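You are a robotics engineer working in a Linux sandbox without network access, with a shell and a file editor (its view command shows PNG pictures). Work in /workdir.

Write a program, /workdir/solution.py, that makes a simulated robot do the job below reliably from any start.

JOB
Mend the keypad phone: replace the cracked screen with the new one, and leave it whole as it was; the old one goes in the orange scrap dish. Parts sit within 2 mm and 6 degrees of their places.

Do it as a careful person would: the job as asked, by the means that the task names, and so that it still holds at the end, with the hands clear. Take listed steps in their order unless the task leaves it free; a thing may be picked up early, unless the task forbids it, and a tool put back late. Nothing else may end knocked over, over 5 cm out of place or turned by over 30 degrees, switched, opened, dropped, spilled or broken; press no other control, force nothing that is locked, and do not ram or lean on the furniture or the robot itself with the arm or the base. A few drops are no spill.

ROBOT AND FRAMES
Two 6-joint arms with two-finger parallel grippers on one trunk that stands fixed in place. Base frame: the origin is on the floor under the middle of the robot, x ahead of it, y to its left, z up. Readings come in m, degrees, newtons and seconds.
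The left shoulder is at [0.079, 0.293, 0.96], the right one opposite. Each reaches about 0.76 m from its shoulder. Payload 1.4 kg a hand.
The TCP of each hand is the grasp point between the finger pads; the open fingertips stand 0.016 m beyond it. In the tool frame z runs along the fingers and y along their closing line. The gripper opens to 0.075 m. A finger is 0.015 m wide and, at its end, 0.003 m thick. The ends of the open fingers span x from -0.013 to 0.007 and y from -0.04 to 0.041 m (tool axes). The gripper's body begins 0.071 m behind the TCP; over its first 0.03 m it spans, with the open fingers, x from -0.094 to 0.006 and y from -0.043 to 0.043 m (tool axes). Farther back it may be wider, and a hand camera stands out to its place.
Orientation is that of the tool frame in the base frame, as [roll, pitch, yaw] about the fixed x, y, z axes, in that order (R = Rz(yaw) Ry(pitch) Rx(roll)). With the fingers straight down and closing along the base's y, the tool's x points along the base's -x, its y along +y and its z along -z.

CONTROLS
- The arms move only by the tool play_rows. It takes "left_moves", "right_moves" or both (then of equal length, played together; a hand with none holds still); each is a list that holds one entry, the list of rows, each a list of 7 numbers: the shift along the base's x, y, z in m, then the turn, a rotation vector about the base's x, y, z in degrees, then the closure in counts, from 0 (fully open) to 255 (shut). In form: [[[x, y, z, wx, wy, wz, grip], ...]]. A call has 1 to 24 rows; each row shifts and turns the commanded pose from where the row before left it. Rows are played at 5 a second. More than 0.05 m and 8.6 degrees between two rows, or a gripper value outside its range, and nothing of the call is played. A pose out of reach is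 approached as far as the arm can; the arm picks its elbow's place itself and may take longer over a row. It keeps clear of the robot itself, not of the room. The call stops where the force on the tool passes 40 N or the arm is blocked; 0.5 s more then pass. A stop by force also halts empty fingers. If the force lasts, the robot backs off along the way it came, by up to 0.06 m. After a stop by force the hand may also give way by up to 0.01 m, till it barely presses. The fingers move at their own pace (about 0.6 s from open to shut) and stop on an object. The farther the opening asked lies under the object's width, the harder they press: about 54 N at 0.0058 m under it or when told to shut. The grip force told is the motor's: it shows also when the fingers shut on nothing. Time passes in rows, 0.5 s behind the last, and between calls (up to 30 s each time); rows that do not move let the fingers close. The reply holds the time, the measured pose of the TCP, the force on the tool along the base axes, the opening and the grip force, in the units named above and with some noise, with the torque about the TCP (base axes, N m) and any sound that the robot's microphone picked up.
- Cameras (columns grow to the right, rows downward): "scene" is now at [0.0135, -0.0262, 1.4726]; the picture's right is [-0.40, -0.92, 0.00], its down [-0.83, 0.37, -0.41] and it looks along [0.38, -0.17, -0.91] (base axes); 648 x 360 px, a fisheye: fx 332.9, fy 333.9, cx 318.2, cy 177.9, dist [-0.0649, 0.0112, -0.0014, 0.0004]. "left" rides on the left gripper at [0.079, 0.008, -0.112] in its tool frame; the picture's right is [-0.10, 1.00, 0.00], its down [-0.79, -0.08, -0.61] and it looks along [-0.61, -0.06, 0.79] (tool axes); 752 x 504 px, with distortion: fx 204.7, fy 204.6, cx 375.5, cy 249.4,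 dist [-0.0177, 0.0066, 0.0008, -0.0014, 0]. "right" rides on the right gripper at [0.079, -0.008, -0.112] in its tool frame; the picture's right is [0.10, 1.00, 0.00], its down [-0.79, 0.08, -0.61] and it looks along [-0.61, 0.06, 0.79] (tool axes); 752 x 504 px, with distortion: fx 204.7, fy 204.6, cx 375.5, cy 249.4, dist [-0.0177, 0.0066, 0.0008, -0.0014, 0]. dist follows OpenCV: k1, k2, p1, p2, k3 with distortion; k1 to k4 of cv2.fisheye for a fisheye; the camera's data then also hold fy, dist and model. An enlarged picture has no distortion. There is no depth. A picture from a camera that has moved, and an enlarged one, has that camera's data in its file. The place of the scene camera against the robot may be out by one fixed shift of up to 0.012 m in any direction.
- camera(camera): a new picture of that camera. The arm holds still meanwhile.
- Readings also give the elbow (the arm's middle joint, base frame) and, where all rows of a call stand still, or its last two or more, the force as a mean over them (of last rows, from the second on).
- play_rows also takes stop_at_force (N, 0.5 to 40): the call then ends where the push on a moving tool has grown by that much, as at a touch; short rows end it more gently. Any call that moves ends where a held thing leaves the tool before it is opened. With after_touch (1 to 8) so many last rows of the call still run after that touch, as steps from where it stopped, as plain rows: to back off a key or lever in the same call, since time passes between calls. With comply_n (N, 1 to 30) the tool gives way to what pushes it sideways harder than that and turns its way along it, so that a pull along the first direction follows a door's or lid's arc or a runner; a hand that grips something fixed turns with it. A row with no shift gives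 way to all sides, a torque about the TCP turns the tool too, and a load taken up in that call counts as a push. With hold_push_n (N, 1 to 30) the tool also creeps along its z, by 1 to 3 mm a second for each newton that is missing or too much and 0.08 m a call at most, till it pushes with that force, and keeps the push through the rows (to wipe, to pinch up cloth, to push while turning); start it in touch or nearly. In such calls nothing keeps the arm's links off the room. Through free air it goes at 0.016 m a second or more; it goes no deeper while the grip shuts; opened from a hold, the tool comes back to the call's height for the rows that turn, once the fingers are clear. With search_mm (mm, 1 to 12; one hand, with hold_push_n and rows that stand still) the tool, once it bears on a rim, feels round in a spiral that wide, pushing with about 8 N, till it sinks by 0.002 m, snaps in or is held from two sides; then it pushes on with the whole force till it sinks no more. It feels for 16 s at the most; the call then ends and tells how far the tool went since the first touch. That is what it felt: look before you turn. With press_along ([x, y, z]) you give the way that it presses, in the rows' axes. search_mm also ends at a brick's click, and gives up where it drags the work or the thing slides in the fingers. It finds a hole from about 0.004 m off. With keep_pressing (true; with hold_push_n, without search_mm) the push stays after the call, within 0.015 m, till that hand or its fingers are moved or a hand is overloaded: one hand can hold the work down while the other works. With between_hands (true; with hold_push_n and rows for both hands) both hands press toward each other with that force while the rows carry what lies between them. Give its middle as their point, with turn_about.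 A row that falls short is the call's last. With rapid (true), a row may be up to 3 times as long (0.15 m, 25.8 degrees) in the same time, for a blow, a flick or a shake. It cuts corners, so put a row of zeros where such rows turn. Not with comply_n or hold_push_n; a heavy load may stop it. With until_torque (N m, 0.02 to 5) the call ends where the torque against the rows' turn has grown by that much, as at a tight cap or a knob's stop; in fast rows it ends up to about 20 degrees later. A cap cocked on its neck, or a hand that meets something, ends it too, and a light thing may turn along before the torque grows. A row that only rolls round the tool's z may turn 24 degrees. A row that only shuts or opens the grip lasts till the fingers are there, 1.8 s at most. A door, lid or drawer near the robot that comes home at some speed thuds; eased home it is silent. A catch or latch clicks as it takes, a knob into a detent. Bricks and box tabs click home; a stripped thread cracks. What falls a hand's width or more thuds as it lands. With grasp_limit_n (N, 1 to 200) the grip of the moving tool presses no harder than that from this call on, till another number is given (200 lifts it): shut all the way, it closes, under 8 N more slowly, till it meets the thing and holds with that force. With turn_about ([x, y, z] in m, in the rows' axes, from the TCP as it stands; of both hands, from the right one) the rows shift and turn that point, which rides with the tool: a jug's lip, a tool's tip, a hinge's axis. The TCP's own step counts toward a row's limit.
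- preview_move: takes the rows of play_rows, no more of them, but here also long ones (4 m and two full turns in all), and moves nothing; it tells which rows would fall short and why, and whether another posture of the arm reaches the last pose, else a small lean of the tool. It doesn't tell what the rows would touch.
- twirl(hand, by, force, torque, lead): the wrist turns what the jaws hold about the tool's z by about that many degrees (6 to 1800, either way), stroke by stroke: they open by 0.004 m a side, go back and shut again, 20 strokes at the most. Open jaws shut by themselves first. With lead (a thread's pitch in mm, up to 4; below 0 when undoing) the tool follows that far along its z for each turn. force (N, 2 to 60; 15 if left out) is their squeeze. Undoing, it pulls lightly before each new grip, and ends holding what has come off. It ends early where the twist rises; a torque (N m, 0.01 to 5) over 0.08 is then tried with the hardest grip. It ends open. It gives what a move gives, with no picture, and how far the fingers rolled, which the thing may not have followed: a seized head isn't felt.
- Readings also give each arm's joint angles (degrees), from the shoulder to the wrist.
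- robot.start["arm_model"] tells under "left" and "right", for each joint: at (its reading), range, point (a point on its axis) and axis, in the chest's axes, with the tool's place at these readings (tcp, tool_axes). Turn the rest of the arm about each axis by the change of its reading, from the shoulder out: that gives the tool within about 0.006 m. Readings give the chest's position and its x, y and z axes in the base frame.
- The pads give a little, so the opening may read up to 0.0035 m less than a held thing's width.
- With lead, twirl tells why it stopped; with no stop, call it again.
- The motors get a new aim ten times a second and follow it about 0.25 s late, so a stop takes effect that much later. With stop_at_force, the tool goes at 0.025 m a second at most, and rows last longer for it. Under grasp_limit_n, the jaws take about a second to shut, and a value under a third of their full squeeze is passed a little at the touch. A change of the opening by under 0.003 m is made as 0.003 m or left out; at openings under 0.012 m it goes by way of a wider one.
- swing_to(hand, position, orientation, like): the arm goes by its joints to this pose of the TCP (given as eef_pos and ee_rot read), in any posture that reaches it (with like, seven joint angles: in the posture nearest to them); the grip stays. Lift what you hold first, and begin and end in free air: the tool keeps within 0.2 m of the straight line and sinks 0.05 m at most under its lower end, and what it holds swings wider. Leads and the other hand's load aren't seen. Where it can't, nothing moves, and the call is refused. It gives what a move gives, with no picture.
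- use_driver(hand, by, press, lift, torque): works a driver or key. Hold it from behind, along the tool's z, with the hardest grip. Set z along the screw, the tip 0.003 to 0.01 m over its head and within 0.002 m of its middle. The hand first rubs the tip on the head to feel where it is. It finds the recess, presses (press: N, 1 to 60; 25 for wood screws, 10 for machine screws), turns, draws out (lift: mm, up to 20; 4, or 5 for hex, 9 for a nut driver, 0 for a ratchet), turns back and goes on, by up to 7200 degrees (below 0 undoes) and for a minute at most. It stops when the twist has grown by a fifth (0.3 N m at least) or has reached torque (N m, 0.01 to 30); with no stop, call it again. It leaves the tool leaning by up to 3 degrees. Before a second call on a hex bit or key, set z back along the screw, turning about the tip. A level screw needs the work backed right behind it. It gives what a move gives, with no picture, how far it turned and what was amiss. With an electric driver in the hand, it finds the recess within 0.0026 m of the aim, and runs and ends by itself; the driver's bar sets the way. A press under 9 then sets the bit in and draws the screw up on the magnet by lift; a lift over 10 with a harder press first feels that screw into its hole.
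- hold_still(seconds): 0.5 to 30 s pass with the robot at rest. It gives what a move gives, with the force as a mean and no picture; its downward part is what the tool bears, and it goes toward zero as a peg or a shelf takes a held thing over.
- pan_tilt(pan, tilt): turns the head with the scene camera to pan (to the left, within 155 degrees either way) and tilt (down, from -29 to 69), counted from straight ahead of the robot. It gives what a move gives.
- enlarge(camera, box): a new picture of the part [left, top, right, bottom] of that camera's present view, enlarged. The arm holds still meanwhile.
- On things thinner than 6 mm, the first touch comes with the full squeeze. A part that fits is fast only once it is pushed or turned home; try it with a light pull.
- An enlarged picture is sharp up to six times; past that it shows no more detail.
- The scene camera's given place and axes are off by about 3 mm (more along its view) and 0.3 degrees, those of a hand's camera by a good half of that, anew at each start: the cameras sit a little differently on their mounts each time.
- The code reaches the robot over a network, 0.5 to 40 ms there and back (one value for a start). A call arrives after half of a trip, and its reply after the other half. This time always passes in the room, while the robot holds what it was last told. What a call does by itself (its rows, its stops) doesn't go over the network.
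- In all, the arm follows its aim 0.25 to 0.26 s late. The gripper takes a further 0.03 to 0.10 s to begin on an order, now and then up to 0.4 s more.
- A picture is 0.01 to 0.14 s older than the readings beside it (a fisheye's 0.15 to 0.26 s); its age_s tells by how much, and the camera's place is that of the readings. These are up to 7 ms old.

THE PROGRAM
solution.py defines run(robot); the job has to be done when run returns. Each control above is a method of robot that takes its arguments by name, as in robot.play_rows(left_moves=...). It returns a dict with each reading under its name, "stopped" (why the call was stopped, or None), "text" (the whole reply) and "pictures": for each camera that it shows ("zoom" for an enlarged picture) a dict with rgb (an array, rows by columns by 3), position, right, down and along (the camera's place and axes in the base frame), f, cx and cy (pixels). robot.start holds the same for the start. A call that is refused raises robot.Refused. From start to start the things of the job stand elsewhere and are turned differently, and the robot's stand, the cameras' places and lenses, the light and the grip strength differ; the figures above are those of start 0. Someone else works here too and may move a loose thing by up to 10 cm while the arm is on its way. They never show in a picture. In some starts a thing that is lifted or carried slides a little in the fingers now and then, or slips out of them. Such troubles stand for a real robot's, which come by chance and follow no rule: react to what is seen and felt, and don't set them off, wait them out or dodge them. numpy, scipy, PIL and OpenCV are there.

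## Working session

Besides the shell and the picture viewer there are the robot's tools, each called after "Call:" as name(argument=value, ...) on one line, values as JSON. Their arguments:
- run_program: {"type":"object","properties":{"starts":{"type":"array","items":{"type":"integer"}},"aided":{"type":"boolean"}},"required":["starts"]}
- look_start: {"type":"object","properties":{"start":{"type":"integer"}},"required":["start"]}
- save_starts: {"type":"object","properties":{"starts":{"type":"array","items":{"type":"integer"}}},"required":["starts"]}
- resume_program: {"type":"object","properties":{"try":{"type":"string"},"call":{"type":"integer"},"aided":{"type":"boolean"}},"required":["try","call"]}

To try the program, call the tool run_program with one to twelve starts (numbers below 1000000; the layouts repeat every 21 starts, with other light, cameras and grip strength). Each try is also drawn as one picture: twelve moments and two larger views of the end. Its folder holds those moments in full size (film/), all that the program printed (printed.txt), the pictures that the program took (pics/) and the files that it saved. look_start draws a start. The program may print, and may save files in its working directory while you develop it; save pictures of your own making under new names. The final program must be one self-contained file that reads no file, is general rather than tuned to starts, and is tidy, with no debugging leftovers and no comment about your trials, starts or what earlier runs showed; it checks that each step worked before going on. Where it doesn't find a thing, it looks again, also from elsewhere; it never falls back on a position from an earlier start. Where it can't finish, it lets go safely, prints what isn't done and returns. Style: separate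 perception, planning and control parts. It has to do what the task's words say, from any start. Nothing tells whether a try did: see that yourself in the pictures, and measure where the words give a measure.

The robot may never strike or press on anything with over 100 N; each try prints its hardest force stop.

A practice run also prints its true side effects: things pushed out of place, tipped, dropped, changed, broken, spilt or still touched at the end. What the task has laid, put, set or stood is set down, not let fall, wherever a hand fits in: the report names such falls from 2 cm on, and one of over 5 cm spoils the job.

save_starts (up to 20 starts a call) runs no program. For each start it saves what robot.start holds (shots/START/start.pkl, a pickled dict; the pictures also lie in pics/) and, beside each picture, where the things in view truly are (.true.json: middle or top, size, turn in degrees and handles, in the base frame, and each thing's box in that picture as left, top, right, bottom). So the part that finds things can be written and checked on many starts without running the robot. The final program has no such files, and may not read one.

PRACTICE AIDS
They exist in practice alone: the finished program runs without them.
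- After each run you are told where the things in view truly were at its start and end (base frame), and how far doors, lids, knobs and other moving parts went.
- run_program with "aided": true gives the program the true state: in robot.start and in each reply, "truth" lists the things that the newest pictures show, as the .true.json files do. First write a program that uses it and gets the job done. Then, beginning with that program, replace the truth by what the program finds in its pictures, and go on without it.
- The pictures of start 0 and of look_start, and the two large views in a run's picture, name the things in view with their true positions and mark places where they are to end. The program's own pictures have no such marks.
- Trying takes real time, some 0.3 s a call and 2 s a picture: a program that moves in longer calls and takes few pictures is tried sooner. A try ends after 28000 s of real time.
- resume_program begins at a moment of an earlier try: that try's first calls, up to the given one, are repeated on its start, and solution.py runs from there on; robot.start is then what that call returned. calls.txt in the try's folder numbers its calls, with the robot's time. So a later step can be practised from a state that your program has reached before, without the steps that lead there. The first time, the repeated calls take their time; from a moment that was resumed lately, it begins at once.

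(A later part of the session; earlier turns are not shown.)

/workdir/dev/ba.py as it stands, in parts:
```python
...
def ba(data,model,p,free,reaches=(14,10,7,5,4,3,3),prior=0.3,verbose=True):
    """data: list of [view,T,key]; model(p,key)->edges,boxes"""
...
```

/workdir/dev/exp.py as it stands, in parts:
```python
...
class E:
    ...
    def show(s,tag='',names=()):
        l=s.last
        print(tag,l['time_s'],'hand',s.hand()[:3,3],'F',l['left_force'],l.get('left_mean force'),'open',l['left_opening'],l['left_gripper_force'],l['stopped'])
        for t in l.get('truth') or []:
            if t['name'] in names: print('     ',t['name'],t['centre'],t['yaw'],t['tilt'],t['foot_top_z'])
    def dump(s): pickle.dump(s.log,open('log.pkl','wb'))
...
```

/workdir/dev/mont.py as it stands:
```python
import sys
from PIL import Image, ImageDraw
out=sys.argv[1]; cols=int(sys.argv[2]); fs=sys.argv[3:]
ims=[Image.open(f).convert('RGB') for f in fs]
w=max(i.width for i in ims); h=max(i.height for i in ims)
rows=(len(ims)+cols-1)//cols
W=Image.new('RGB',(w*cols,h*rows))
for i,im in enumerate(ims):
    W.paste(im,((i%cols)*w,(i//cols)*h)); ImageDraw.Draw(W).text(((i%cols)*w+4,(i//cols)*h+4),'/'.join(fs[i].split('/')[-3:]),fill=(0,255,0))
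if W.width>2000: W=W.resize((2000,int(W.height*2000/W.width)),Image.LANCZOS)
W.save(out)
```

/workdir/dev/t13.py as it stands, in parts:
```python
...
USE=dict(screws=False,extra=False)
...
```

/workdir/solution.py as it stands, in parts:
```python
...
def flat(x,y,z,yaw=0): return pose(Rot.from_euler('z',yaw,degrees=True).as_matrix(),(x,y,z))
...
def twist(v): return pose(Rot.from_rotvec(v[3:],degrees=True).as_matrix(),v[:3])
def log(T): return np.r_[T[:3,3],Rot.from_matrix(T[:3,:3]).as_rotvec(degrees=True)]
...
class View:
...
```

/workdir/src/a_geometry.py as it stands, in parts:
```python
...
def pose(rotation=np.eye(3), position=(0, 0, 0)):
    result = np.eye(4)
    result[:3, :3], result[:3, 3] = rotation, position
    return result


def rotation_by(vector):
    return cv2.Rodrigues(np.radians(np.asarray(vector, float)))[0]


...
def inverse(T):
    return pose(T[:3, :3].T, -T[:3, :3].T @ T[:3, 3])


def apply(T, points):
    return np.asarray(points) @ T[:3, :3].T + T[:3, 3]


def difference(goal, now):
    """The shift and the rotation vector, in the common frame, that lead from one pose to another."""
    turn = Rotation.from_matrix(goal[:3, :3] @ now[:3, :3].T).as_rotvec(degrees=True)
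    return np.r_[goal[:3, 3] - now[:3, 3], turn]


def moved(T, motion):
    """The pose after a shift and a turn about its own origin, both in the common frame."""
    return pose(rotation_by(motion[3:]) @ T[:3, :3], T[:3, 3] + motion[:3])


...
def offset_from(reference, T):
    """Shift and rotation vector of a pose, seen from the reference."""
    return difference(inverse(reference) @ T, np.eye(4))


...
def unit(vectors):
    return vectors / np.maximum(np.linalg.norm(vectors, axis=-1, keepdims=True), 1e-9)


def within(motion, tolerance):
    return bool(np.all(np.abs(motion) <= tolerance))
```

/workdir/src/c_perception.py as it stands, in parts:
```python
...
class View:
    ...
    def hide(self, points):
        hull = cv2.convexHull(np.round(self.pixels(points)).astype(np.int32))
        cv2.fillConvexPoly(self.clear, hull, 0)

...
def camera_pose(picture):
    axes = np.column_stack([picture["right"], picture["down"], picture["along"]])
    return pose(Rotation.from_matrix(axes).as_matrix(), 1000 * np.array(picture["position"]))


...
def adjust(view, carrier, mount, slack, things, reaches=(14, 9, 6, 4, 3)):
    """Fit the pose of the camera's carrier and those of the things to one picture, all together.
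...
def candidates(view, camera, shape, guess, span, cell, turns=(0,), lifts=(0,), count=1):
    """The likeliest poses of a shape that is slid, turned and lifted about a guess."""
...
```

View /tmp/m.png

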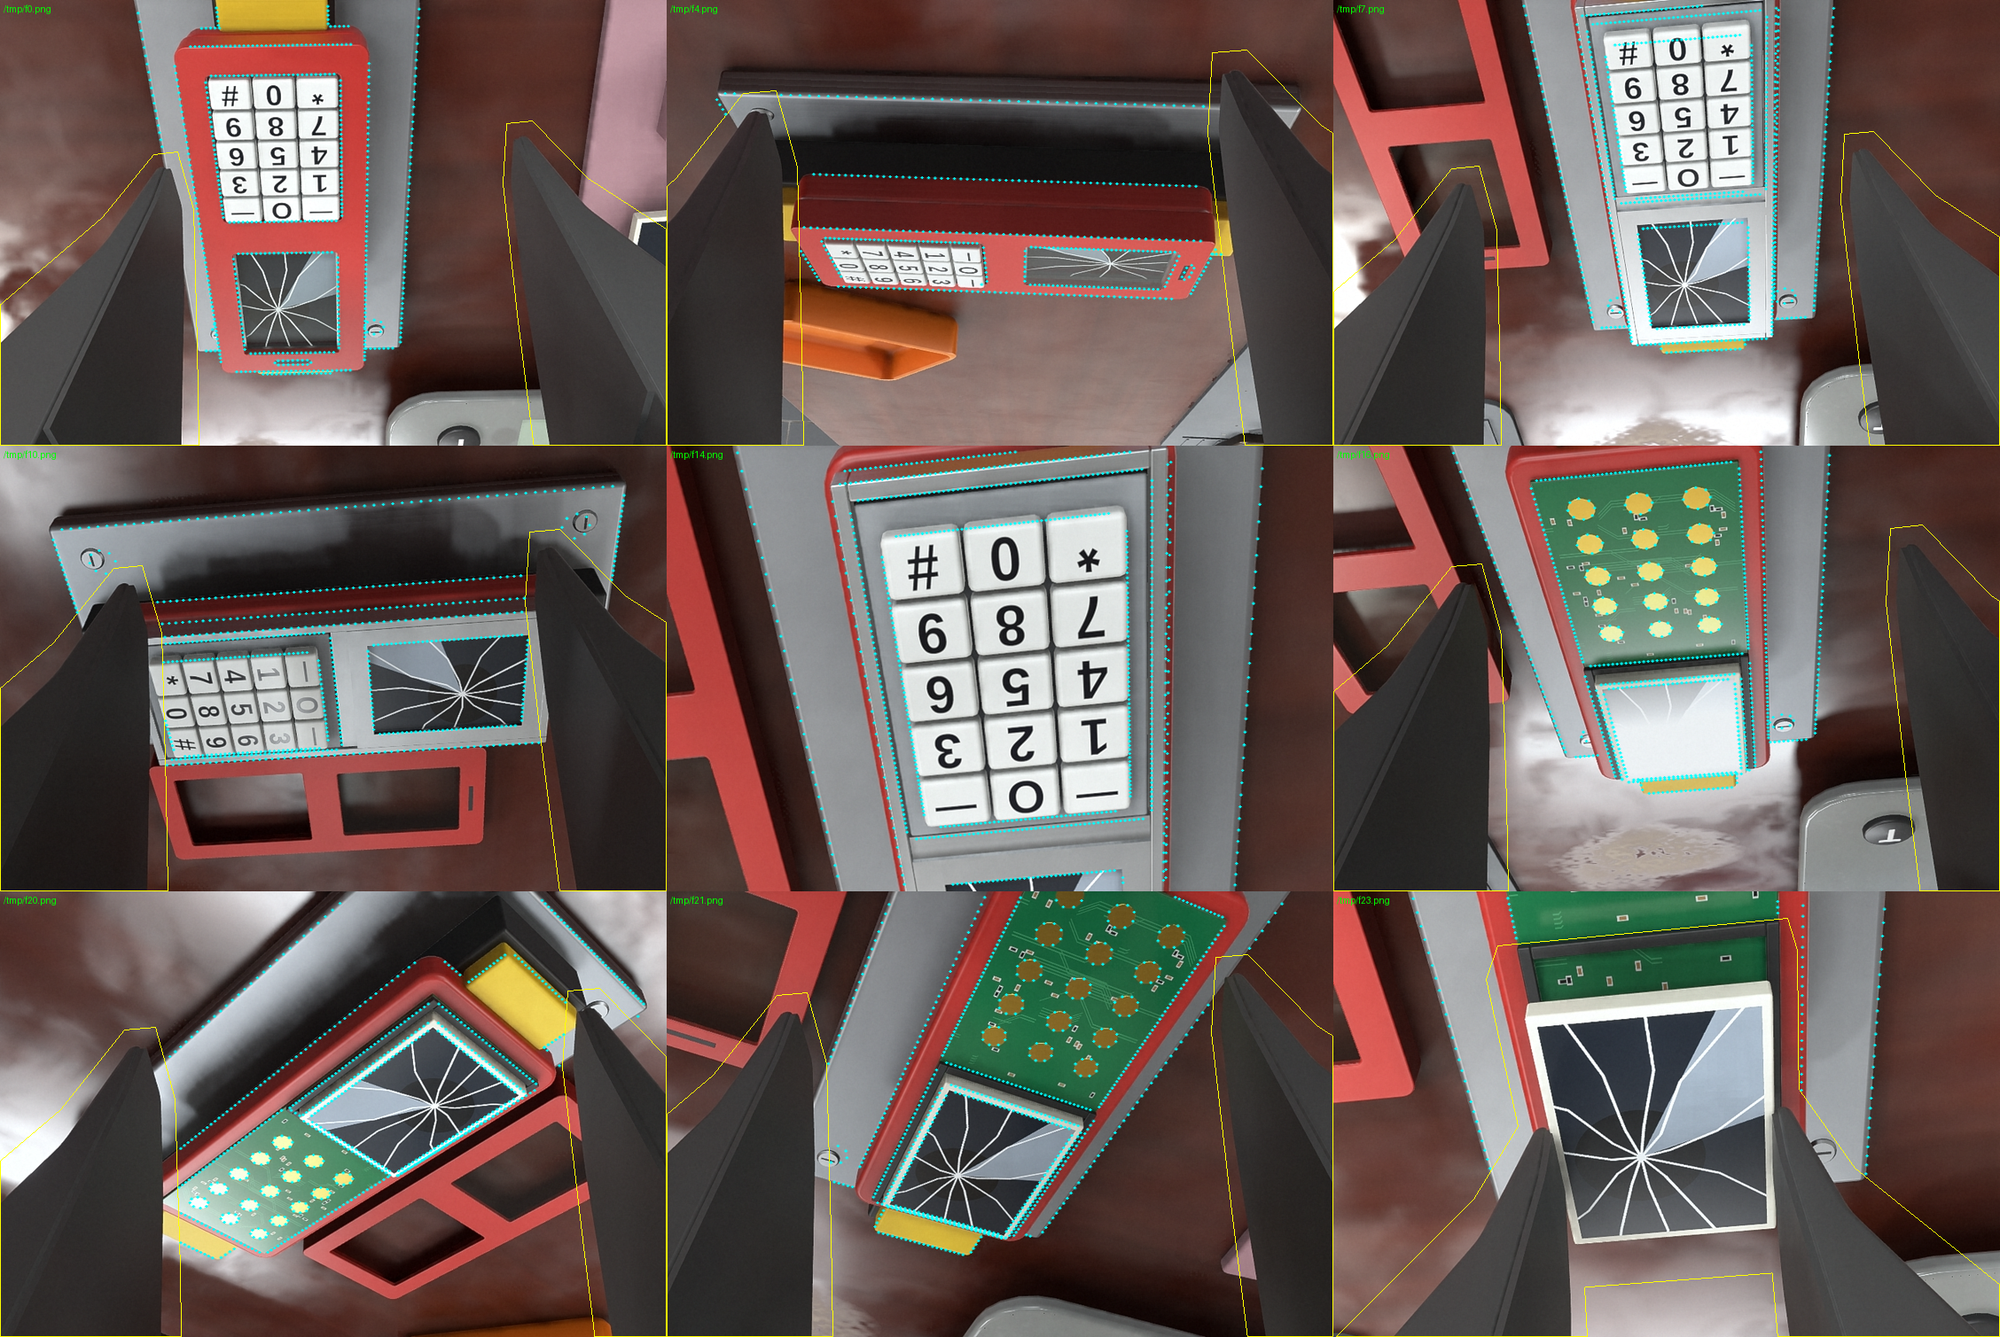

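```bash
cd /workdir/dev; cat > t14.py <<'EOF'
from t13 import *
data=pickle.load(open('/tmp/all.pkl','rb'))
data=[d for i,d in enumerate(data) if i not in (7,8,22,23,24)]
USE.update(screws=True,extra=True); p.update(wx=66.2,wy=31,wr=3,wz=9.5)
free=[k for k in p if k not in ('cl','gd','sc','j0')]
p=ba(data,model,p,free,reaches=(10,7,5,4,3,3))
show(data,model,p); pickle.dump((data,p),open('/tmp/all2.pkl','wb'))
EOF
time python t14.py; python mont.py /tmp/m.png 3 /tmp/f{0,3,8,12,13,17,20,21,23}.png
```

```text
[0.96 0.92 0.92 0.9  1.   0.95 0.88 0.96 0.93 0.89 0.91 0.96 0.87 0.95 0.81 0.86 0.94 0.92 0.93 0.92 0.77 0.85 0.89 0.79 0.92]
sb=23.20(3.08), sw=23.82(0.01), sl=55.80(0.03), pz=8.09(3.08), px=75.70(0.03), pw=39.28(0.01), j1=68.09(0.02), jw=13.83(0.02), jt=27.94(3.08), b0=-51.50(0.03), bw=19.12(0.01), bz=31.42(3.08), r0=2.56(0.03), rz=31.69(3.08), st=35.59(3.08), gl=20.51(0.02), gw=15.41(0.01), gx=-44.05(0.02), gy=10.95(0.01), gr=2.56(0.01), wx=66.05(0.03), wy=30.04(0.03), wz=8.24(3.08), wr=2.87(0.02), ol=22.04(0.02), ow=16.89(0.01), oz=35.35(3.08), ri=22.39(0.04), rw=17.47(0.03), rt=30.99(3.08), ro=19.61(0.02), r1=51.69(0.03), fl=53.86(0.03), fw=21.79(0.01), ft=36.81(3.08), w0=7.01(0.03), w1=46.90(0.03), ww=14.89(0.02), fb=30.63(3.08), q0=-51.73(0.03), q1=-2.39(0.02), qw=19.74(0.01), k0=-48.02(0.03), k1=-5.88(0.02), kw=15.98(0.01), kt=40.16(3.08), cw=23.81(0.02), ct=38.90(3.08), c0=6.40(0.03), c1=47.41(0.03), cy=15.44(0.02), d0=-48.65(0.03), d1=-4.92(0.03), dy=16.71(0.02), e0=50.64(0.05), e1=52.12(0.05), ey=5.93(0.06)
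real	0m23.513s
user	0m32.962s
sys	0m0.530s
```

View /tmp/m.png

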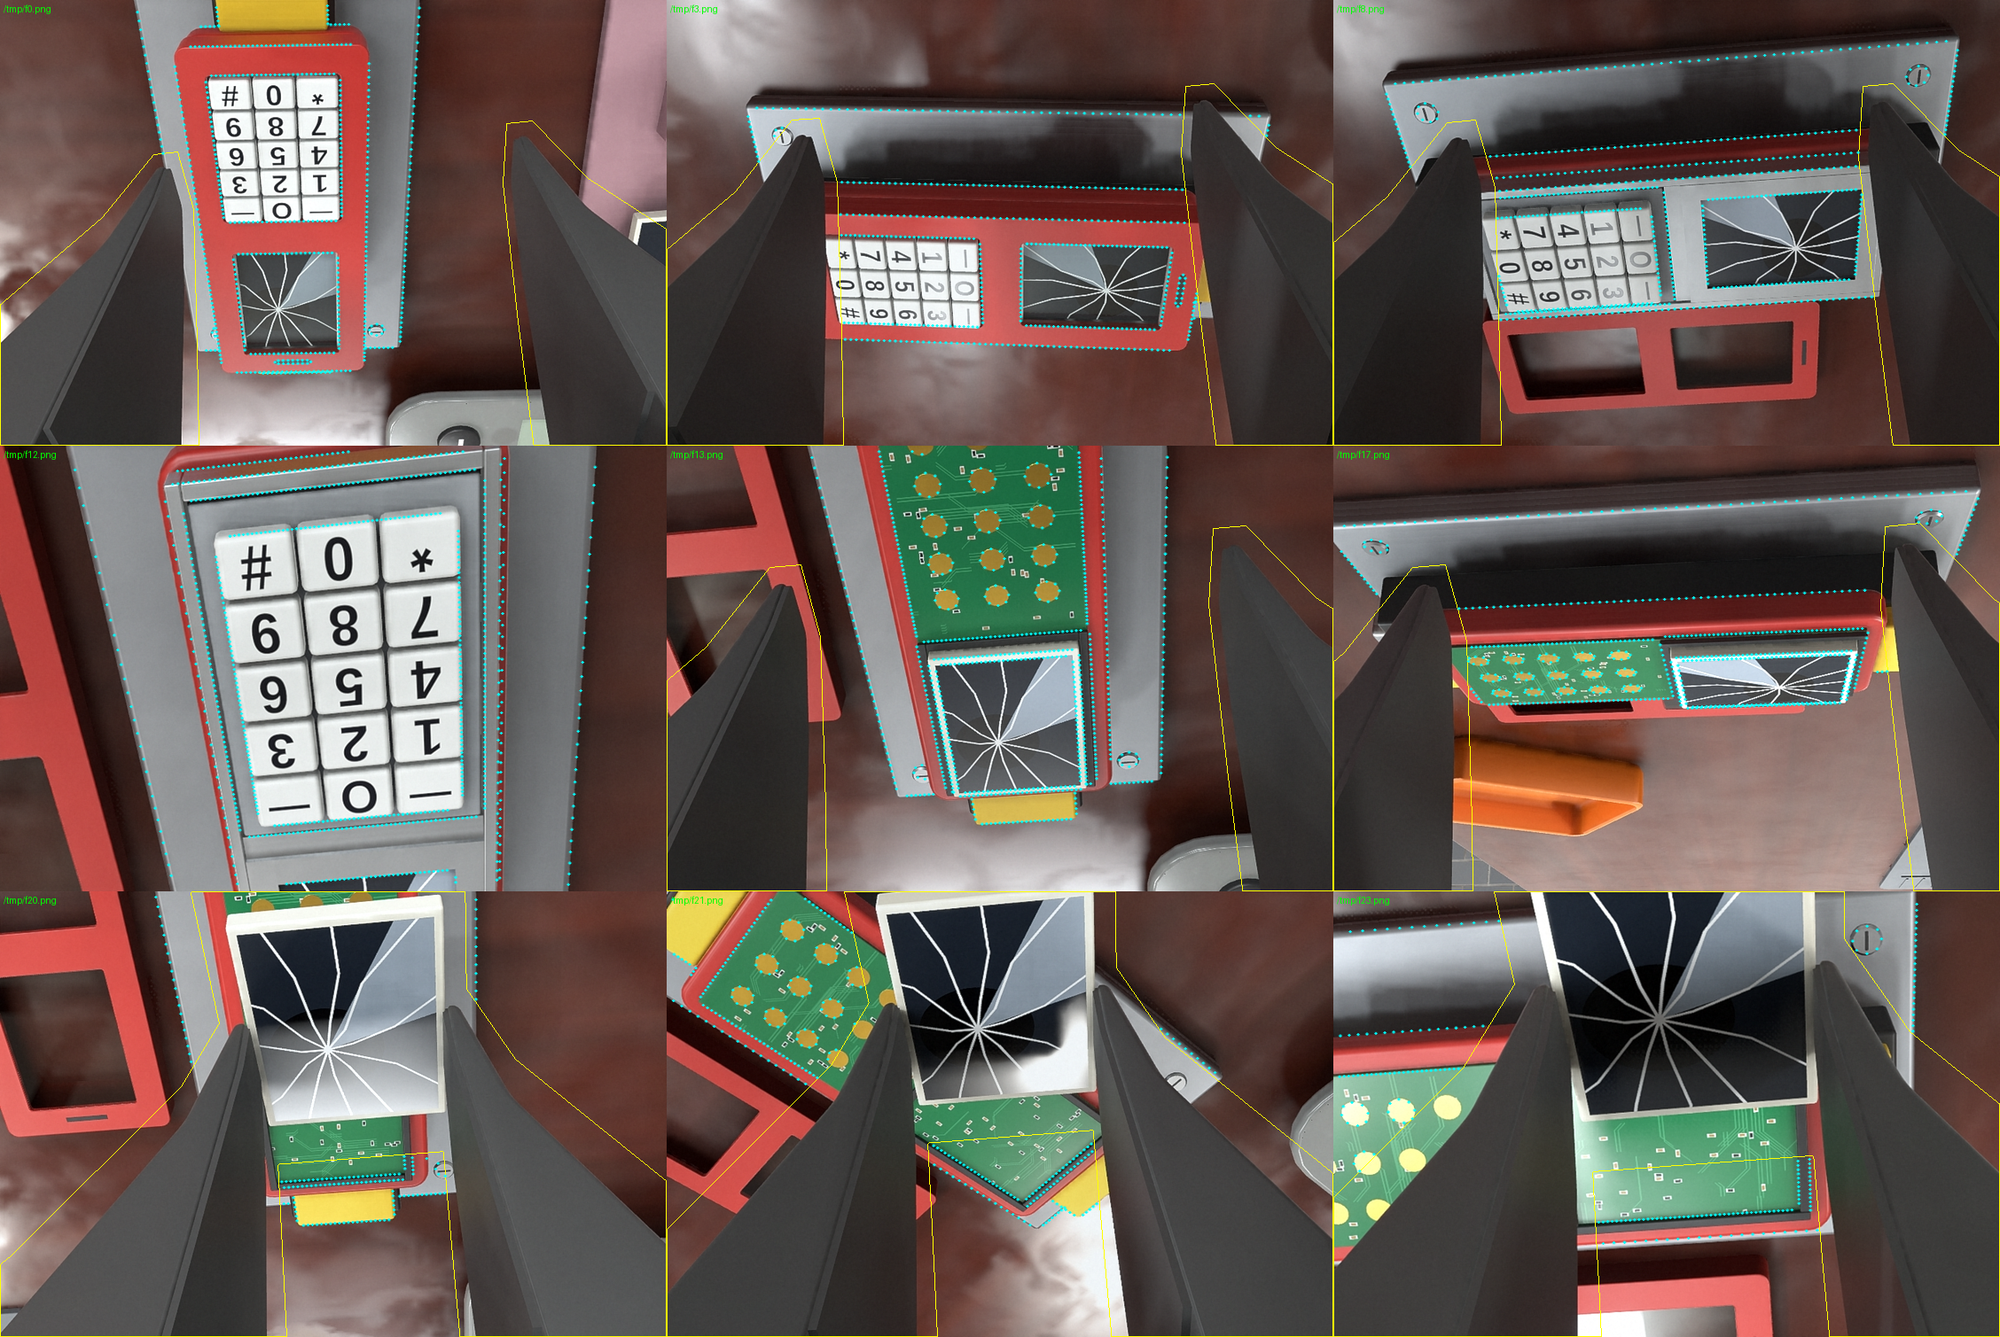

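```bash
cd /workdir; python - <<'EOF'
import pickle
s=pickle.load(open('shots/2/start.pkl','rb'))
for k,v in s.items():
    if k=='pictures':
        for c,p in v.items(): print(c,{a:(b if a!='rgb' else b.shape) for a,b in p.items()})
    elif k=='text': pass
    else: print(k,str(v)[:1200])
L=pickle.load(open('runs/007_start2/log.pkl','rb'))
for it in L:
    if it[0]=='enlarge' and it[1]['camera']=='scene':
        print(it[1],{a:(b if a!='rgb' else b.shape) for a,b in it[2]['pictures']['zoom'].items()}, list(it[2])); break
EOF
grep -h -i "reach" runs/*/printed.txt | sort | uniq -c | head; sed -n '/^def run/,$p' runs/004_start2/solution.py | head -20
```

```text
stopped None
time_s 0.0
left_eef_pos [0.2983, 0.1488, 1.0193]
left_ee_rot [-179.3, 0.2, -180.0]
left_force [-0.2, -0.4, 0.1]
left_torque [0.02, 0.0, 0.01]
left_opening 0.075
left_gripper_force 0.1
left_joint angles [27.9, 10.7, 0.0, 83.8, 85.0, 89.4, 27.8]
left_elbow [0.1209, 0.2679, 1.219]
right_eef_pos [0.2535, -0.1002, 1.0305]
right_ee_rot [179.6, 0.0, -179.9]
right_force [-0.6, -0.1, 0.1]
right_torque [0.01, 0.0, 0.02]
right_opening 0.075
right_gripper_force 0.1
right_joint angles [39.9, 9.1, 0.0, 83.2, 87.4, 89.7, 39.8]
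right_elbow [0.107, -0.2602, 1.221]
chest position [0.0002, -0.0, 0.9601]
chest axes [[1.0, -0.0002, 0.0], [0.0002, 1.0, 0.0], [0.0, 0.0, 1.0]]
head pan, tilt [-10.3, 59.6]
scene {'position': array([ 0.026 , -0.0131,  1.4797]), 'right': array([-0.1791, -0.9838,  0.    ]), 'down': array([-0.8483,  0.1545, -0.5065]), 'along': array([ 0.4983, -0.0907, -0.8623]), 'f': 332.9, 'cx': 318.2, 'cy': 177.9, 'fy': 333.9, 'dist': array([-0.0649,  0.0112, -0.0014,  0.0004]), 'model': 'fisheye', 'age_s': 0.236, 'rgb': (360, 648, 3)}
right {'position': array([ 0.1744, -0.1091,  1.1423]), 'right': array([-0.0992,  0.9951,  0.0089]), 'down': array([0.7868, 0.0729, 0.6129]), 'along': array([ 0.6092,  0.0678, -0.7901]), 'f': 204.7, 'cx': 375.5, 'cy': 249.4, 'fy': 204.6, 'dist': array([-0.0177,  0.0066,  0.0008, -0.0014,  0.    ]), 'model': 'radial', 'age_s': 0.109, 'rgb': (504, 752, 3)}
left {'position': array([0.2192, 0.1584, 1.1314]), 'right': array([ 0.0983,  0.9951, -0.0112]), 'down': array([ 0.7851, -0.0706,  0.6154]), 'along': array([ 0.6116, -0.0693, -0.7881]), 'f': 204.7, 'cx': 375.5, 'cy': 249.4, 'fy': 204.6, 'dist': array([-0.0177,  0.0066,  0.0008, -0.0014,  0.    ]), 'model': 'radial', 'age_s': 0.108, 'rgb': (504, 752, 3)}
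arm_model {'left': {'at': [27.86, 10.74, 0.0, 83.81, 84.96, 89.43, 27.83], 'range': [[-148.0, 173.0], [-88.0, 118.0], [0.0, 0.0], [2.0, 175.0], [-88.0, 88.0], [2.0, 178.0], [-118.0, 118.0]], 'point': [[0.06, 0.3, -0.0409], [0.0777, 0.2906, 0.0], [0.0777, 0.2906, 0.0], [0.1212, 0.2676, 0.2594], [0.3413, 0.1513, 0.2998], [0.3768, 0.1325, 0.2261], [0.342, 0.1505, 0.1905]], 'axis': [[0.0, 0.0, -1.0], [0.4674, 0.8841, 0.0], [0.0, 0.0, 0.0], [0.4674, 0.8841, 0.0], [0.4674, 0.8841, 0.0], [0.884, -0.4673, 0.0086], [-0.003, 0.0129, 0.9999]], 'slides': [False, False, False, False, False, False, False], 'tcp': [0.2984, 0.1489, 0.0594], 'tool_axes': [[-1.0, 0.0007, -0.003], [0.0007, 0.9999, -0.0129], [0.003, -0.0129, -0.9999]]}, 'right': {'at': [39.89, 9.11, 0.0, 83.19, 87.4, 89.67, 39.79], 'range': [[-148.0, 173.0], [-88.0, 118.0], [0.0, 0.0], [2.0, 175.0], [-88.0, 88.0], [2.0, 178.0], [-118.0, 118.0]], 'point': [[0.06, -0.3, -0.0409], [0.0753, -0.2872, 0.0], [0.0753, -0.2872, 0.0], [0.1074, -0.2603, 0.2607], [0.2971, -0.1018, 0.3108], [0.3277, -0.0762, 0.237], [0.2974, -0.1013, 0.2015]], 'axis': [[0.0, 0.0, 1.0], [-0.6414, 0.7672, 0.0], [0.0, 0.0, 0.0], [-0.6414, 0.7672, 0.0], [-0.6414, 0.7672, 0.0], 
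      1    !! left hand out of reach, approached as far as the arm can row 1 (row 1: the arm can't take that pose from this posture; short by 0.007 m and 0.0 degrees)
      1    !! left hand out of reach, approached as far as the arm can row 1 (row 1: the arm can't take that pose from this posture; short by 0.011 m and 0.0 degrees)
      1    !! left hand out of reach, approached as far as the arm can row 3 (row 3: the arm can't take that pose from this posture; short by 0.01 m and 0.0 degrees)
      1    !! left hand out of reach, approached as far as the arm can row 9 (row 9: the arm can't take that pose from this posture; short by 0.021 m and 0.0 degrees)
      1 {'stopped': None, 'text': 'every row is in reach', 'every row is in reach': '', 'pictures': {}}
def run(robot):
    x=X(robot)
    P=np.array([0.415,0.0,0.784]); M=np.array([0.386,0.162,0.757])
    x.rel('right',[0,-0.2,0.0]); x.rel('left',[0,0.2,0.0])
    r=x.call('pan_tilt',pan=10,tilt=62)
    r=x.call('camera',camera='scene'); pic=r['pictures']['scene']
    for Q,hw in ((P,35),(M,50)):
        u,v=proj(pic,Q)[0]
        r=x.call('enlarge',camera='scene',box=[int(u-hw),int(v-hw),int(u+hw),int(v+hw)])
    def view(h,Q,yaw,tilt,dist,hw,roll=0):
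        R=Rz(yaw)@Ry(-tilt)@Rx(roll)@DOWN
        p=Q+R@(-np.array([0.079,0.008 if h=='left' else -0.008,-0.112])-dist*np.array([-.61+0.0,-.06 if h=='left' else .06,.79]))
        if p[2]<0.825: print('low',p); p[2]=0.825
        x.goto(h,p,R,hold=2); x.show(h,str((p,yaw,tilt)))
        zoom_at(x,h,campic(x,h),Q,hw)
    view('left',M,0,-15,0.26,130)
    view('left',M,0,0,0.24,130)
    view('left',M,-70,0,0.24,130)
    view('left',M,50,0,0.24,130)
    view('left',P,0,0,0.2,100)
```

```bash
cd /workdir/src; cat > b_shapes.py <<'EOF'
# ======================================================================================
# Shapes of the things: the origin is the middle of the underside, x points to the screen's end
# ======================================================================================

# The way the Lab colour changes from the outside of an edge to its inside.
ANY = np.zeros(3)
LIGHT, RED, YELLOW, GREEN, GOLD, ORANGE = unit(np.array(
    [(1, 0, 0), (0, 1, 0.3), (0.3, 0, 1), (0.5, -1, 0.4), (0.5, 0.7, 0.7), (0.4, 0.4, 1)]))


class Shape:
    """Straight edges (start, end, inward, colour hint) and the boxes that hide what is behind them."""

    def __init__(self, edges, solids=()):
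        self.edges = np.array(edges, float)
        self.start, self.end, self.inward, self.hint = np.split(self.edges, 4, axis=1)
        self.solids = np.array(solids, float).reshape(-1, 3, 2)
        self.radius = np.abs(np.r_[self.start, self.end][:, :2]).max()
        self.corners = np.array([point for box in self.solids for point in itertools.product(*box)])

    def joined(self, other, shift):
        """This shape with another one set on it."""
        edges = other.edges + np.r_[shift, shift, np.zeros(6)]
        return Shape(np.r_[self.edges, edges], np.r_[self.solids, other.solids + np.c_[shift]])


def outline(near, far, half_width, z, hint, trim=1.0, sides="nflr", y=0.0):
    """The edges of a level rectangle: near, far, left and right."""
    left, right = y + half_width, y - half_width
    edges = {"n": [near, right + trim, z, near, left - trim, z, 1, 0, 0],
             "f": [far, right + trim, z, far, left - trim, z, -1, 0, 0],
             "l": [near + trim, left, z, far - trim, left, z, 0, -1, 0],
             "r": [near + trim, right, z, far - trim, right, z, 0, 1, 0]}
    return [np.r_[edges[side], hint] for side in sides]


def discs(xs, ys, z, radius, hint):
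    edges = []
    for x, y, angle in itertools.product(xs, ys, np.radians(range(0, 360, 45))):
        out = np.array([np.cos(angle), np.sin(angle), 0])
        middle, along = (x, y, z) + radius * out, np.cross((0, 0, 0.3), out)
        edges.append(np.r_[middle - along, middle + along, -out, hint])
    return edges


def block(half_length, half_width, bottom, top):
    return -half_length, half_length, -half_width, half_width, bottom, top


def finger_shape(opening):
    """The outlines of both fingers in the hand's frame."""
    lines = [((1, 0.08, 0), (7, 0.08, 0), (0, 0, 1)),
             ((13.82, 0.08, 2.7), (30.32, 0.08, 24.7), (-1, 0, 0)),
             ((-0.59, 3.47, 3.7), (-0.59, 6.29, 19.7), (0, -1, 0)),
             ((-0.94, 7.46, 27.7), (-0.94, 14.51, 44.7), (0, -1, 0)),
             ((-0.51, 0.3, 0.7), (-0.51, 1.5, 0.7), (1, 0, 1))]
    gap = np.array([0, opening / 2, 0])
    return Shape([np.r_[(start + gap) * side, (end + gap) * side, inward * side, -LIGHT]
                  for start, end, inward in lines for side in np.array([(1, 1, 1), (1, -1, 1)])])


def hand_hulls(opening):
    """Convex pieces that cover the fingers and the gripper's body, in the hand's frame."""
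    sections = [(-1, 13, 4.5), (22, 30, 8), (50, 53, 18.5), (85, 65, 45)]
    fingers = [[(x, side * (opening / 2 + y), z) for z, front, thick in pair
                for x in (-2, front) for y in (-1, thick)]
               for side in (1, -1) for pair in zip(sections, sections[1:])]
    return fingers + [list(itertools.product((-3, 100), (-46, 46), (84, 100)))]


VISE = Shape(outline(-75.7, 75.7, 39.3, 7.8, ANY, 2) + discs((-66, 66), (-30, 30), 7.95, 2.87, ANY)
             + outline(56, 68.1, 13.85, 27.65, YELLOW, 1, "flr")
             + outline(-68.1, -56, 13.85, 27.65, YELLOW, 1, "nlr")
             + outline(-55.8, 55.8, 23.8, 22.9, RED, 4),
             [block(75.7, 39.3, 0, 7.8), block(71, 16, 0, 22), block(68, 13.8, 22, 27.6),
              block(55.6, 23.4, 22.4, 30.3)])
BOARD = Shape(outline(-51.5, 2.56, 19.1, 31.1, -RED, 1, "nlr") + outline(-51.5, 2.56, 19.1, 31.4, GREEN, 1, "f")
              + discs(-44.05 + 9 * np.arange(5), (-10.95, 0, 10.95), 31.1, 2.56, GOLD)
              + outline(2.6, 51.7, 19.6, 30.7, -RED, 1, "flr") + outline(4.6, 49.4, 17.45, 31.1, GREEN, 1, "flr"))
SCREEN = Shape(outline(-22, 22, 16.9, 3.95, LIGHT) + outline(-20.5, 20.5, 15.4, 4.2, -LIGHT),
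               [block(22, 17, 0, 4)])
FRAME = Shape(outline(-53.9, 53.9, 21.8, 6.2, ANY) + outline(-53.9, 53.9, 21.8, 0, ANY)
              + outline(7, 46.9, 14.9, 6.2, -LIGHT) + outline(-51.7, -2.4, 19.75, 6.2, -LIGHT),
              [block(53.9, 21.8, 0, 6.2)])
KEYPAD = Shape(outline(-21, 21.1, 16, 6.85, LIGHT, 2), [block(21, 16, 2, 6.85)])
COVER = Shape(outline(-56, 56, 23.8, 8.3, ANY, 4) + outline(6.4, 47.4, 15.45, 8.3, -RED)
              + outline(-48.65, -4.9, 16.7, 8.3, -RED) + outline(50.6, 52.1, 5.9, 8.3, -RED, 0.3, "nf"),
              [block(56, 23.8, 0, 8.3)])
MAT = Shape(outline(-95, 95, 65, 3, LIGHT, 3), [block(95, 65, 0, 3)])
DISH = Shape(outline(-45, 45, 37.5, 20, ORANGE, 5) + outline(-45, 45, 37.5, 0.5, ORANGE, 5),
             [block(45, 37.5, 0, 20)])


EOF
cat > e_control.py <<'EOF'
# ======================================================================================
# Control: one soft arm
# ======================================================================================

# The hand's frame: x ahead, z up along the fingers, the origin midway between the fingertips' heels.
HAND_IN_TOOL = pose(np.diag([-1.0, 1, -1]), (5.5, 0, 15.5))
WIDEST = 75.0


def tool_pose(reply, side):
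    rotation = Rotation.from_euler("xyz", reply[f"{side}_ee_rot"], degrees=True).as_matrix()
    return pose(rotation, 1000 * np.array(reply[f"{side}_eef_pos"]))


class Chain:
    """The kinematics of an arm."""

    def __init__(self, start, side):
        model = start["arm_model"][side]
        chest = pose(np.array(start["chest axes"]).T, 1000 * np.array(start["chest position"]))
        self.used = np.linalg.norm(model["axis"], axis=1) > 0.5
        self.zero = np.array(model["at"])[self.used]
        self.low, self.high = np.array(model["range"])[self.used].T
        self.points = apply(chest, 1000 * np.array(model["point"])[self.used])
        self.axes = unit(np.array(model["axis"])[self.used] @ chest[:3, :3].T)
        tool = chest @ pose(np.array(model["tool_axes"]).T, 1000 * np.array(model["tcp"]))
        self.home = pose(Rotation.from_matrix(tool[:3, :3]).as_matrix(), tool[:3, 3]) @ HAND_IN_TOOL

    def forward(self, angles, tip=np.eye(4)):
        """The pose of a frame that rides with the hand, and its motion per degree of each joint."""
        T, points, axes = np.eye(4), [], []
        for axis, point, angle in zip(self.axes, self.points, angles - self.zero):
            points.append(apply(T, point))
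            axes.append(T[:3, :3] @ axis)
            rotation = rotation_by(axis * angle)
            T = T @ pose(rotation, point - rotation @ point)
        T = T @ self.home @ tip
        return T, np.hstack([np.radians(np.cross(axes, T[:3, 3] - points)), axes]).T

    def solve(self, goal, angles):
        """The joint angles that bring the hand nearest to a pose, and by how much they miss it."""
        weights = np.array([1, 1, 1, 3, 3, 3])
        for _ in range(50):
            T, jacobian = self.forward(angles)
            miss, jacobian = difference(goal, T) * weights, jacobian * weights[:, None]
            if np.linalg.norm(miss) < 0.005:
                break
            step = np.linalg.solve(jacobian.T @ jacobian + 0.02 * np.eye(6), jacobian.T @ miss)
            angles = np.clip(angles + np.clip(step, -15, 15), self.low, self.high)
        return angles, np.linalg.norm(miss)


class Friction:
    """Learns by how much each joint's aim must lead it: a steady part and one with the motion."""

    def __init__(self):
        self.lead = np.column_stack([np.zeros(6), (0.27, 0.33, 0.15, 0.15, 0.25, 0.12)])
        self.doubt = np.tile(np.diag([0.3, 0.08]) ** 2, (6, 1, 1))

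    def ahead(self, way):
        return self.lead[:, 0] + self.lead[:, 1] * way

    def learn(self, way, lead, travel):
        scatter = np.array([0.1, 0.15, 0.25, 0.2, 0.12, 0.1]) * (1 + min(travel, 10) / 10)
        self.doubt[:, 0, 0] += (0.2 * scatter) ** 2 + 0.003 * travel
        for joint in np.flatnonzero(way):
            row = np.array([1, way[joint]])
            spread = self.doubt[joint] @ row
            gain = spread / (row @ spread + scatter[joint] ** 2)
            self.lead[joint] += gain * (lead[joint] - row @ self.lead[joint])
            self.doubt[joint] -= np.outer(gain, spread)


class Interrupted(Exception):
    """The robot ended a move early."""


class Arm:
    """Moves a hand by its joints, making up for their offsets, play, friction and softness."""

    PLAY = np.array([0.13, 0, 0, 0, 0.05, 0.03])
    SCATTER = np.array([0.05, 0.07, 0.13, 0.12, 0.07, 0.06])
    STIFFNESS = np.radians([80e3, 80e3, 80e3, 30e3, 20e3, 20e3]) * np.radians(1)

    def __init__(self, robot, side):
        self.robot, self.side = robot, side
        self.chain, self.friction = Chain(robot.start, side), Friction()
        hand = tool_pose(robot.start, side) @ HAND_IN_TOOL
        self.mount = inverse(hand) @ camera_pose(robot.start["pictures"][side])
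        self.offset, self.play = np.zeros(6), np.zeros(6)
        self.motors = self.chain.zero
        self.read(robot.start)
        self.aim, self.grip = self.motors, 255 * max(0.0, 1 - self.opening / WIDEST)
        self.sounds = []

    @property
    def angles(self):
        return self.motors - self.play + self.offset

    @property
    def hand(self):
        return self.chain.forward(self.angles)[0]

    def read(self, reply):
        angles = np.array(reply[f"{self.side}_joint angles"])[self.chain.used]
        motors, _ = self.chain.solve(tool_pose(reply, self.side) @ HAND_IN_TOOL, angles)
        self.play = np.clip(self.play + motors - self.motors, -self.PLAY, self.PLAY)
        self.motors, self.opening = motors, 1000 * reply[f"{self.side}_opening"]

    def correct(self, hand):
        """Take the pose at which a picture shows the hand as the true one."""
        self.offset = self.offset + self.chain.solve(hand, self.angles)[0] - self.angles

    def error(self, goal, tip):
        return offset_from(goal, self.hand @ tip)

    def play_aims(self, aims, **options):
        """Command the joint angles one after the other, one row each."""
        tools = [self.chain.forward(aim, inverse(HAND_IN_TOOL))[0] for aim in [self.aim, *aims]]
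        rows = [[*map(float, difference(after, before) / (1000, 1000, 1000, 1, 1, 1)), float(self.grip)]
                for before, after in zip(tools, tools[1:])]
        for first in range(0, len(rows), 24):
            reply = self.robot.play_rows(**{f"{self.side}_moves": [rows[first:first + 24]]}, **options)
            self.read(reply)
            self.sounds += [reply["heard"]] if "heard" in reply else []
            if reply["stopped"] or "out of reach" in reply["text"]:
                self.aim = self.motors
                raise Interrupted(reply["stopped"] or "out of reach")
        self.aim = aims[-1]

    def glide(self, path, lead, way, speed):
        """Follow a path of joint angles, given by its share from 0 to 1, and come to a soft stop."""
        def aim(share):
            return path(share) - self.offset + lead - 0.2 * way * (1 - share)

        motion = difference(self.chain.forward(aim(1))[0], self.chain.forward(aim(0))[0])
        seconds = max(np.linalg.norm(motion[:3]) / speed, np.linalg.norm(motion[3:]) / 30)
        times = np.linspace(0, 1, max(7, int(9 * seconds) + 2))[1:]
        self.play_aims([aim(1 - (1 - t) ** 3 * (1 + 3 * t)) for t in times])

    def move(self, goal, speed=100, force=None):
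        """Take the hand to a pose in a straight line; with a force, bear on what is there."""
        start, origin = self.angles, self.hand
        motion = difference(goal, origin)
        knots = [start]
        for share in np.linspace(0, 1, int(np.linalg.norm(motion) / 20) + 2)[1:]:
            knots.append(self.chain.solve(moved(origin, motion * share), knots[-1])[0])
        knots = np.array(knots)
        way = np.sign(np.round(knots[-1] - knots[-2], 1))
        shares = np.linspace(0, 1, len(knots))
        self.glide(lambda share: np.array([np.interp(share, shares, joint) for joint in knots.T]),
                   self.friction.ahead(way), way, speed)
        self.friction.learn(way, self.aim - self.motors + self.play, np.abs(knots[-1] - start).max())

    def nudge(self, goal, tip, tolerance):
        """A small correction, made by only those joints that gain more than their scatter costs."""
        T, jacobian = self.chain.forward(self.angles, tip)
        weights = np.kron(np.eye(2), goal[:3, :3].T) / np.c_[tolerance]
        miss, jacobian = weights @ difference(goal, T), weights @ jacobian
        options = []
        for chosen in map(np.array, itertools.product((0, 1), repeat=6)):
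            used = jacobian * chosen
            change = np.linalg.solve(used.T @ used + 0.02 * np.eye(6), used.T @ miss)
            cost = np.sum((miss - used @ change) ** 2) + 0.5 * np.sum((used * self.SCATTER) ** 2)
            options.append((cost if chosen.any() else np.inf, change))
        change = min(options, key=lambda option: option[0])[1]
        start, way = self.angles, np.sign(change)
        self.glide(lambda share: start + share * change, self.friction.ahead(way), way, 30)
        self.friction.learn(way, self.aim - self.motors + self.play, np.abs(change).max())

    def settle(self, goal, tip, tolerance, tries=4):
        """Nudge, by the motors' readings, until a frame of the hand is at its goal."""
        for _ in range(tries):
            self.nudge(goal, tip, tolerance)
            if within(self.error(goal, tip), tolerance):
                break

    def bearing(self, goal, tip, force):
        """The aim with which a frame of the hand, held up at its goal, pushes down with a force."""
        angles = self.chain.solve(goal @ inverse(tip), self.angles)[0]
        downward = -self.chain.forward(angles, tip)[1][2]
        way = np.tanh(downward)
        return angles - self.offset + self.friction.ahead(way) + force * downward / self.STIFFNESS

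    def shift_aim(self, aim, speed=25):
        motion = difference(self.chain.forward(aim)[0], self.chain.forward(self.aim)[0])
        rows = 2 + int(5 * np.linalg.norm(motion) / speed)
        self.play_aims(np.linspace(self.aim, aim, rows + 1)[1:])

    def relax(self):
        """Put the aim where the joints rest without any pull."""
        self.shift_aim(self.motors - self.play + self.friction.ahead(0), 60)

    def jaws(self, opening, force=200):
        self.grip = 255 * float(np.clip(1 - opening / WIDEST, 0, 1))
        self.play_aims([self.aim], grasp_limit_n=force)


EOF
```

```text
(no output)
```

```bash
cd /workdir/src; cat > d_bench.py <<'EOF'
# ======================================================================================
# Perception: what lies where on the bench
# ======================================================================================

SEEN = 0.6          # the share of a thing's edges that a picture has to confirm
REST_HEIGHTS = (0, 4, 14)   # table, mat or dish floor, the mat's blocks


def box_around(points, lens, smallest):
    """The part of a camera's picture that covers points given in its frame."""
    slope = np.hypot(points[:, 0], points[:, 1]) / np.maximum(points[:, 2], 1)
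    spread = np.arctan(slope) if lens["model"] == "fisheye" else slope
    pixels = lens["f"] * unit(points[:, :2]) * np.c_[spread] + (lens["cx"], lens["cy"])
    size = np.array(lens["rgb"].shape[1::-1])
    low, high = np.clip([pixels.min(axis=0), pixels.max(axis=0)], 0, size - 1)
    half = np.minimum(np.maximum((high - low) / 2, smallest / 2), size / 2 - 1)
    middle = np.clip((low + high) / 2, half, size - 1 - half)
    return [int(value) for value in np.r_[middle - half, middle + half]]


def square(T, span):
    return apply(T, list(itertools.product((-span, span), (-span, span), (0,))))


class Shot:
    """One picture, with the pose of what carried the camera and the camera's mount on it."""

    def __init__(self, view, carrier, mount=np.eye(4)):
        self.view, self.carrier, self.mount = view, carrier, mount

    @property
    def camera(self):
        return self.carrier @ self.mount

    def fit(self, things, slack=FIXED):
        return adjust(self.view, self.carrier, self.mount, slack, things)

    def find(self, thing, span, cell, turns, lifts, count=3, accept=lambda thing: True):
        """The best fitting copy of a thing near its pose; its match is 0 if there is none."""
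        camera = self.mount if thing.held else self.camera
        trials = candidates(self.view, camera, thing.shape, thing.pose, span, cell, turns, lifts, count)
        fits = [self.fit([replace(thing, pose=T)])[1][0] for T in trials]
        return max(filter(accept, fits), key=lambda fit: fit.match, default=replace(thing, match=0.0))


class Cameras:
    def __init__(self, robot):
        self.robot, self.lenses = robot, dict(robot.start["pictures"])

    def turn_head(self, pan, tilt):
        self.robot.pan_tilt(pan=pan, tilt=tilt)
        self.lenses["scene"] = self.robot.camera(camera="scene")["pictures"]["scene"]

    def from_head(self, points):
        lens = self.lenses["scene"]
        box = box_around(apply(inverse(camera_pose(lens)), points), lens, 100)
        picture = self.robot.enlarge(camera="scene", box=box)["pictures"]["zoom"]
        return Shot(View(picture), camera_pose(picture))

    def from_hand(self, arm, points, hide_hand=True):
        box = box_around(apply(inverse(arm.hand @ arm.mount), points), self.lenses[arm.side], 120)
        view = View(self.robot.enlarge(camera=arm.side, box=box)["pictures"]["zoom"])
        for hull in hand_hulls(arm.opening) if hide_hand else ():
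            view.hide(apply(inverse(arm.mount), hull))
        return Shot(view, arm.hand, arm.mount)


EOF
cat > ../dev/build.sh <<'EOF'
#!/bin/bash
# usage: build.sh [extra files...]
cd /workdir; cat src/*.py "$@" > solution.py
EOF
chmod +x ../dev/build.sh
cat > ../dev/e1.py <<'EOF'

import pickle, time
np.set_printoptions(precision=2, suppress=True, linewidth=200)
def run(robot):
    L, R = Arm(robot, 'left'), Arm(robot, 'right'); cams = Cameras(robot)
    L.move(flat(250, 360, 1015), 200); R.move(flat(250, -300, 1015), 200)
    cams.turn_head(10, 58)
    shots = [cams.from_head(square(flat(480, 50, 750), 300))]
    t = {x['name']: x for x in robot.camera(camera='scene')['truth']}
    P = np.array(t['front cover']['centre']) * 1000
    for n, s in (('front cover', 90), ('screen rest', 120), ('scrap dish', 70)):
        if n in t: shots.append(cams.from_head(square(flat(*np.array(t[n]['centre']) * 1000), s)))
    W = flat(P[0], P[1], 750)
    lean = np.interp(np.hypot(P[0] - 79, P[1] - 293), (430, 600), (4, 22))
    L.move(W @ twist((0, 0, 100, 0, -lean, 0)), 200)
    shots.append(cams.from_hand(L, square(W, 110)))
    shots.append(cams.from_hand(L, apply(W, VISE.corners)))
    M = flat(*np.array(t['screen rest']['centre']) * 1000)
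    L.move(M @ twist((-10, 0, 70, 0, -4, 0)), 200)
    for w in (60, 42, 24):
        L.jaws(w); shots.append(cams.from_hand(L, apply(L.hand, [(x, y, z) for x in (-3, 25) for y in (-45, 45) for z in (-5, 45)]), False)); shots[-1].opening = L.opening
    L.jaws(75)
    shots.append(cams.from_hand(L, np.r_[square(M, 100), square(W, 70)]))
    print(L.friction.lead.T, time.process_time())
    pickle.dump(dict(truth=t, shots=[dict(lab=s.view.lab.astype(np.float16), f=s.view.f, centre=s.view.centre, clear=s.view.clear, carrier=s.carrier, mount=s.mount, opening=getattr(s, 'opening', 0)) for s in shots]), open('shots.pkl', 'wb'))
EOF
../dev/build.sh dev/e1.py
```

```text
(no output)
```

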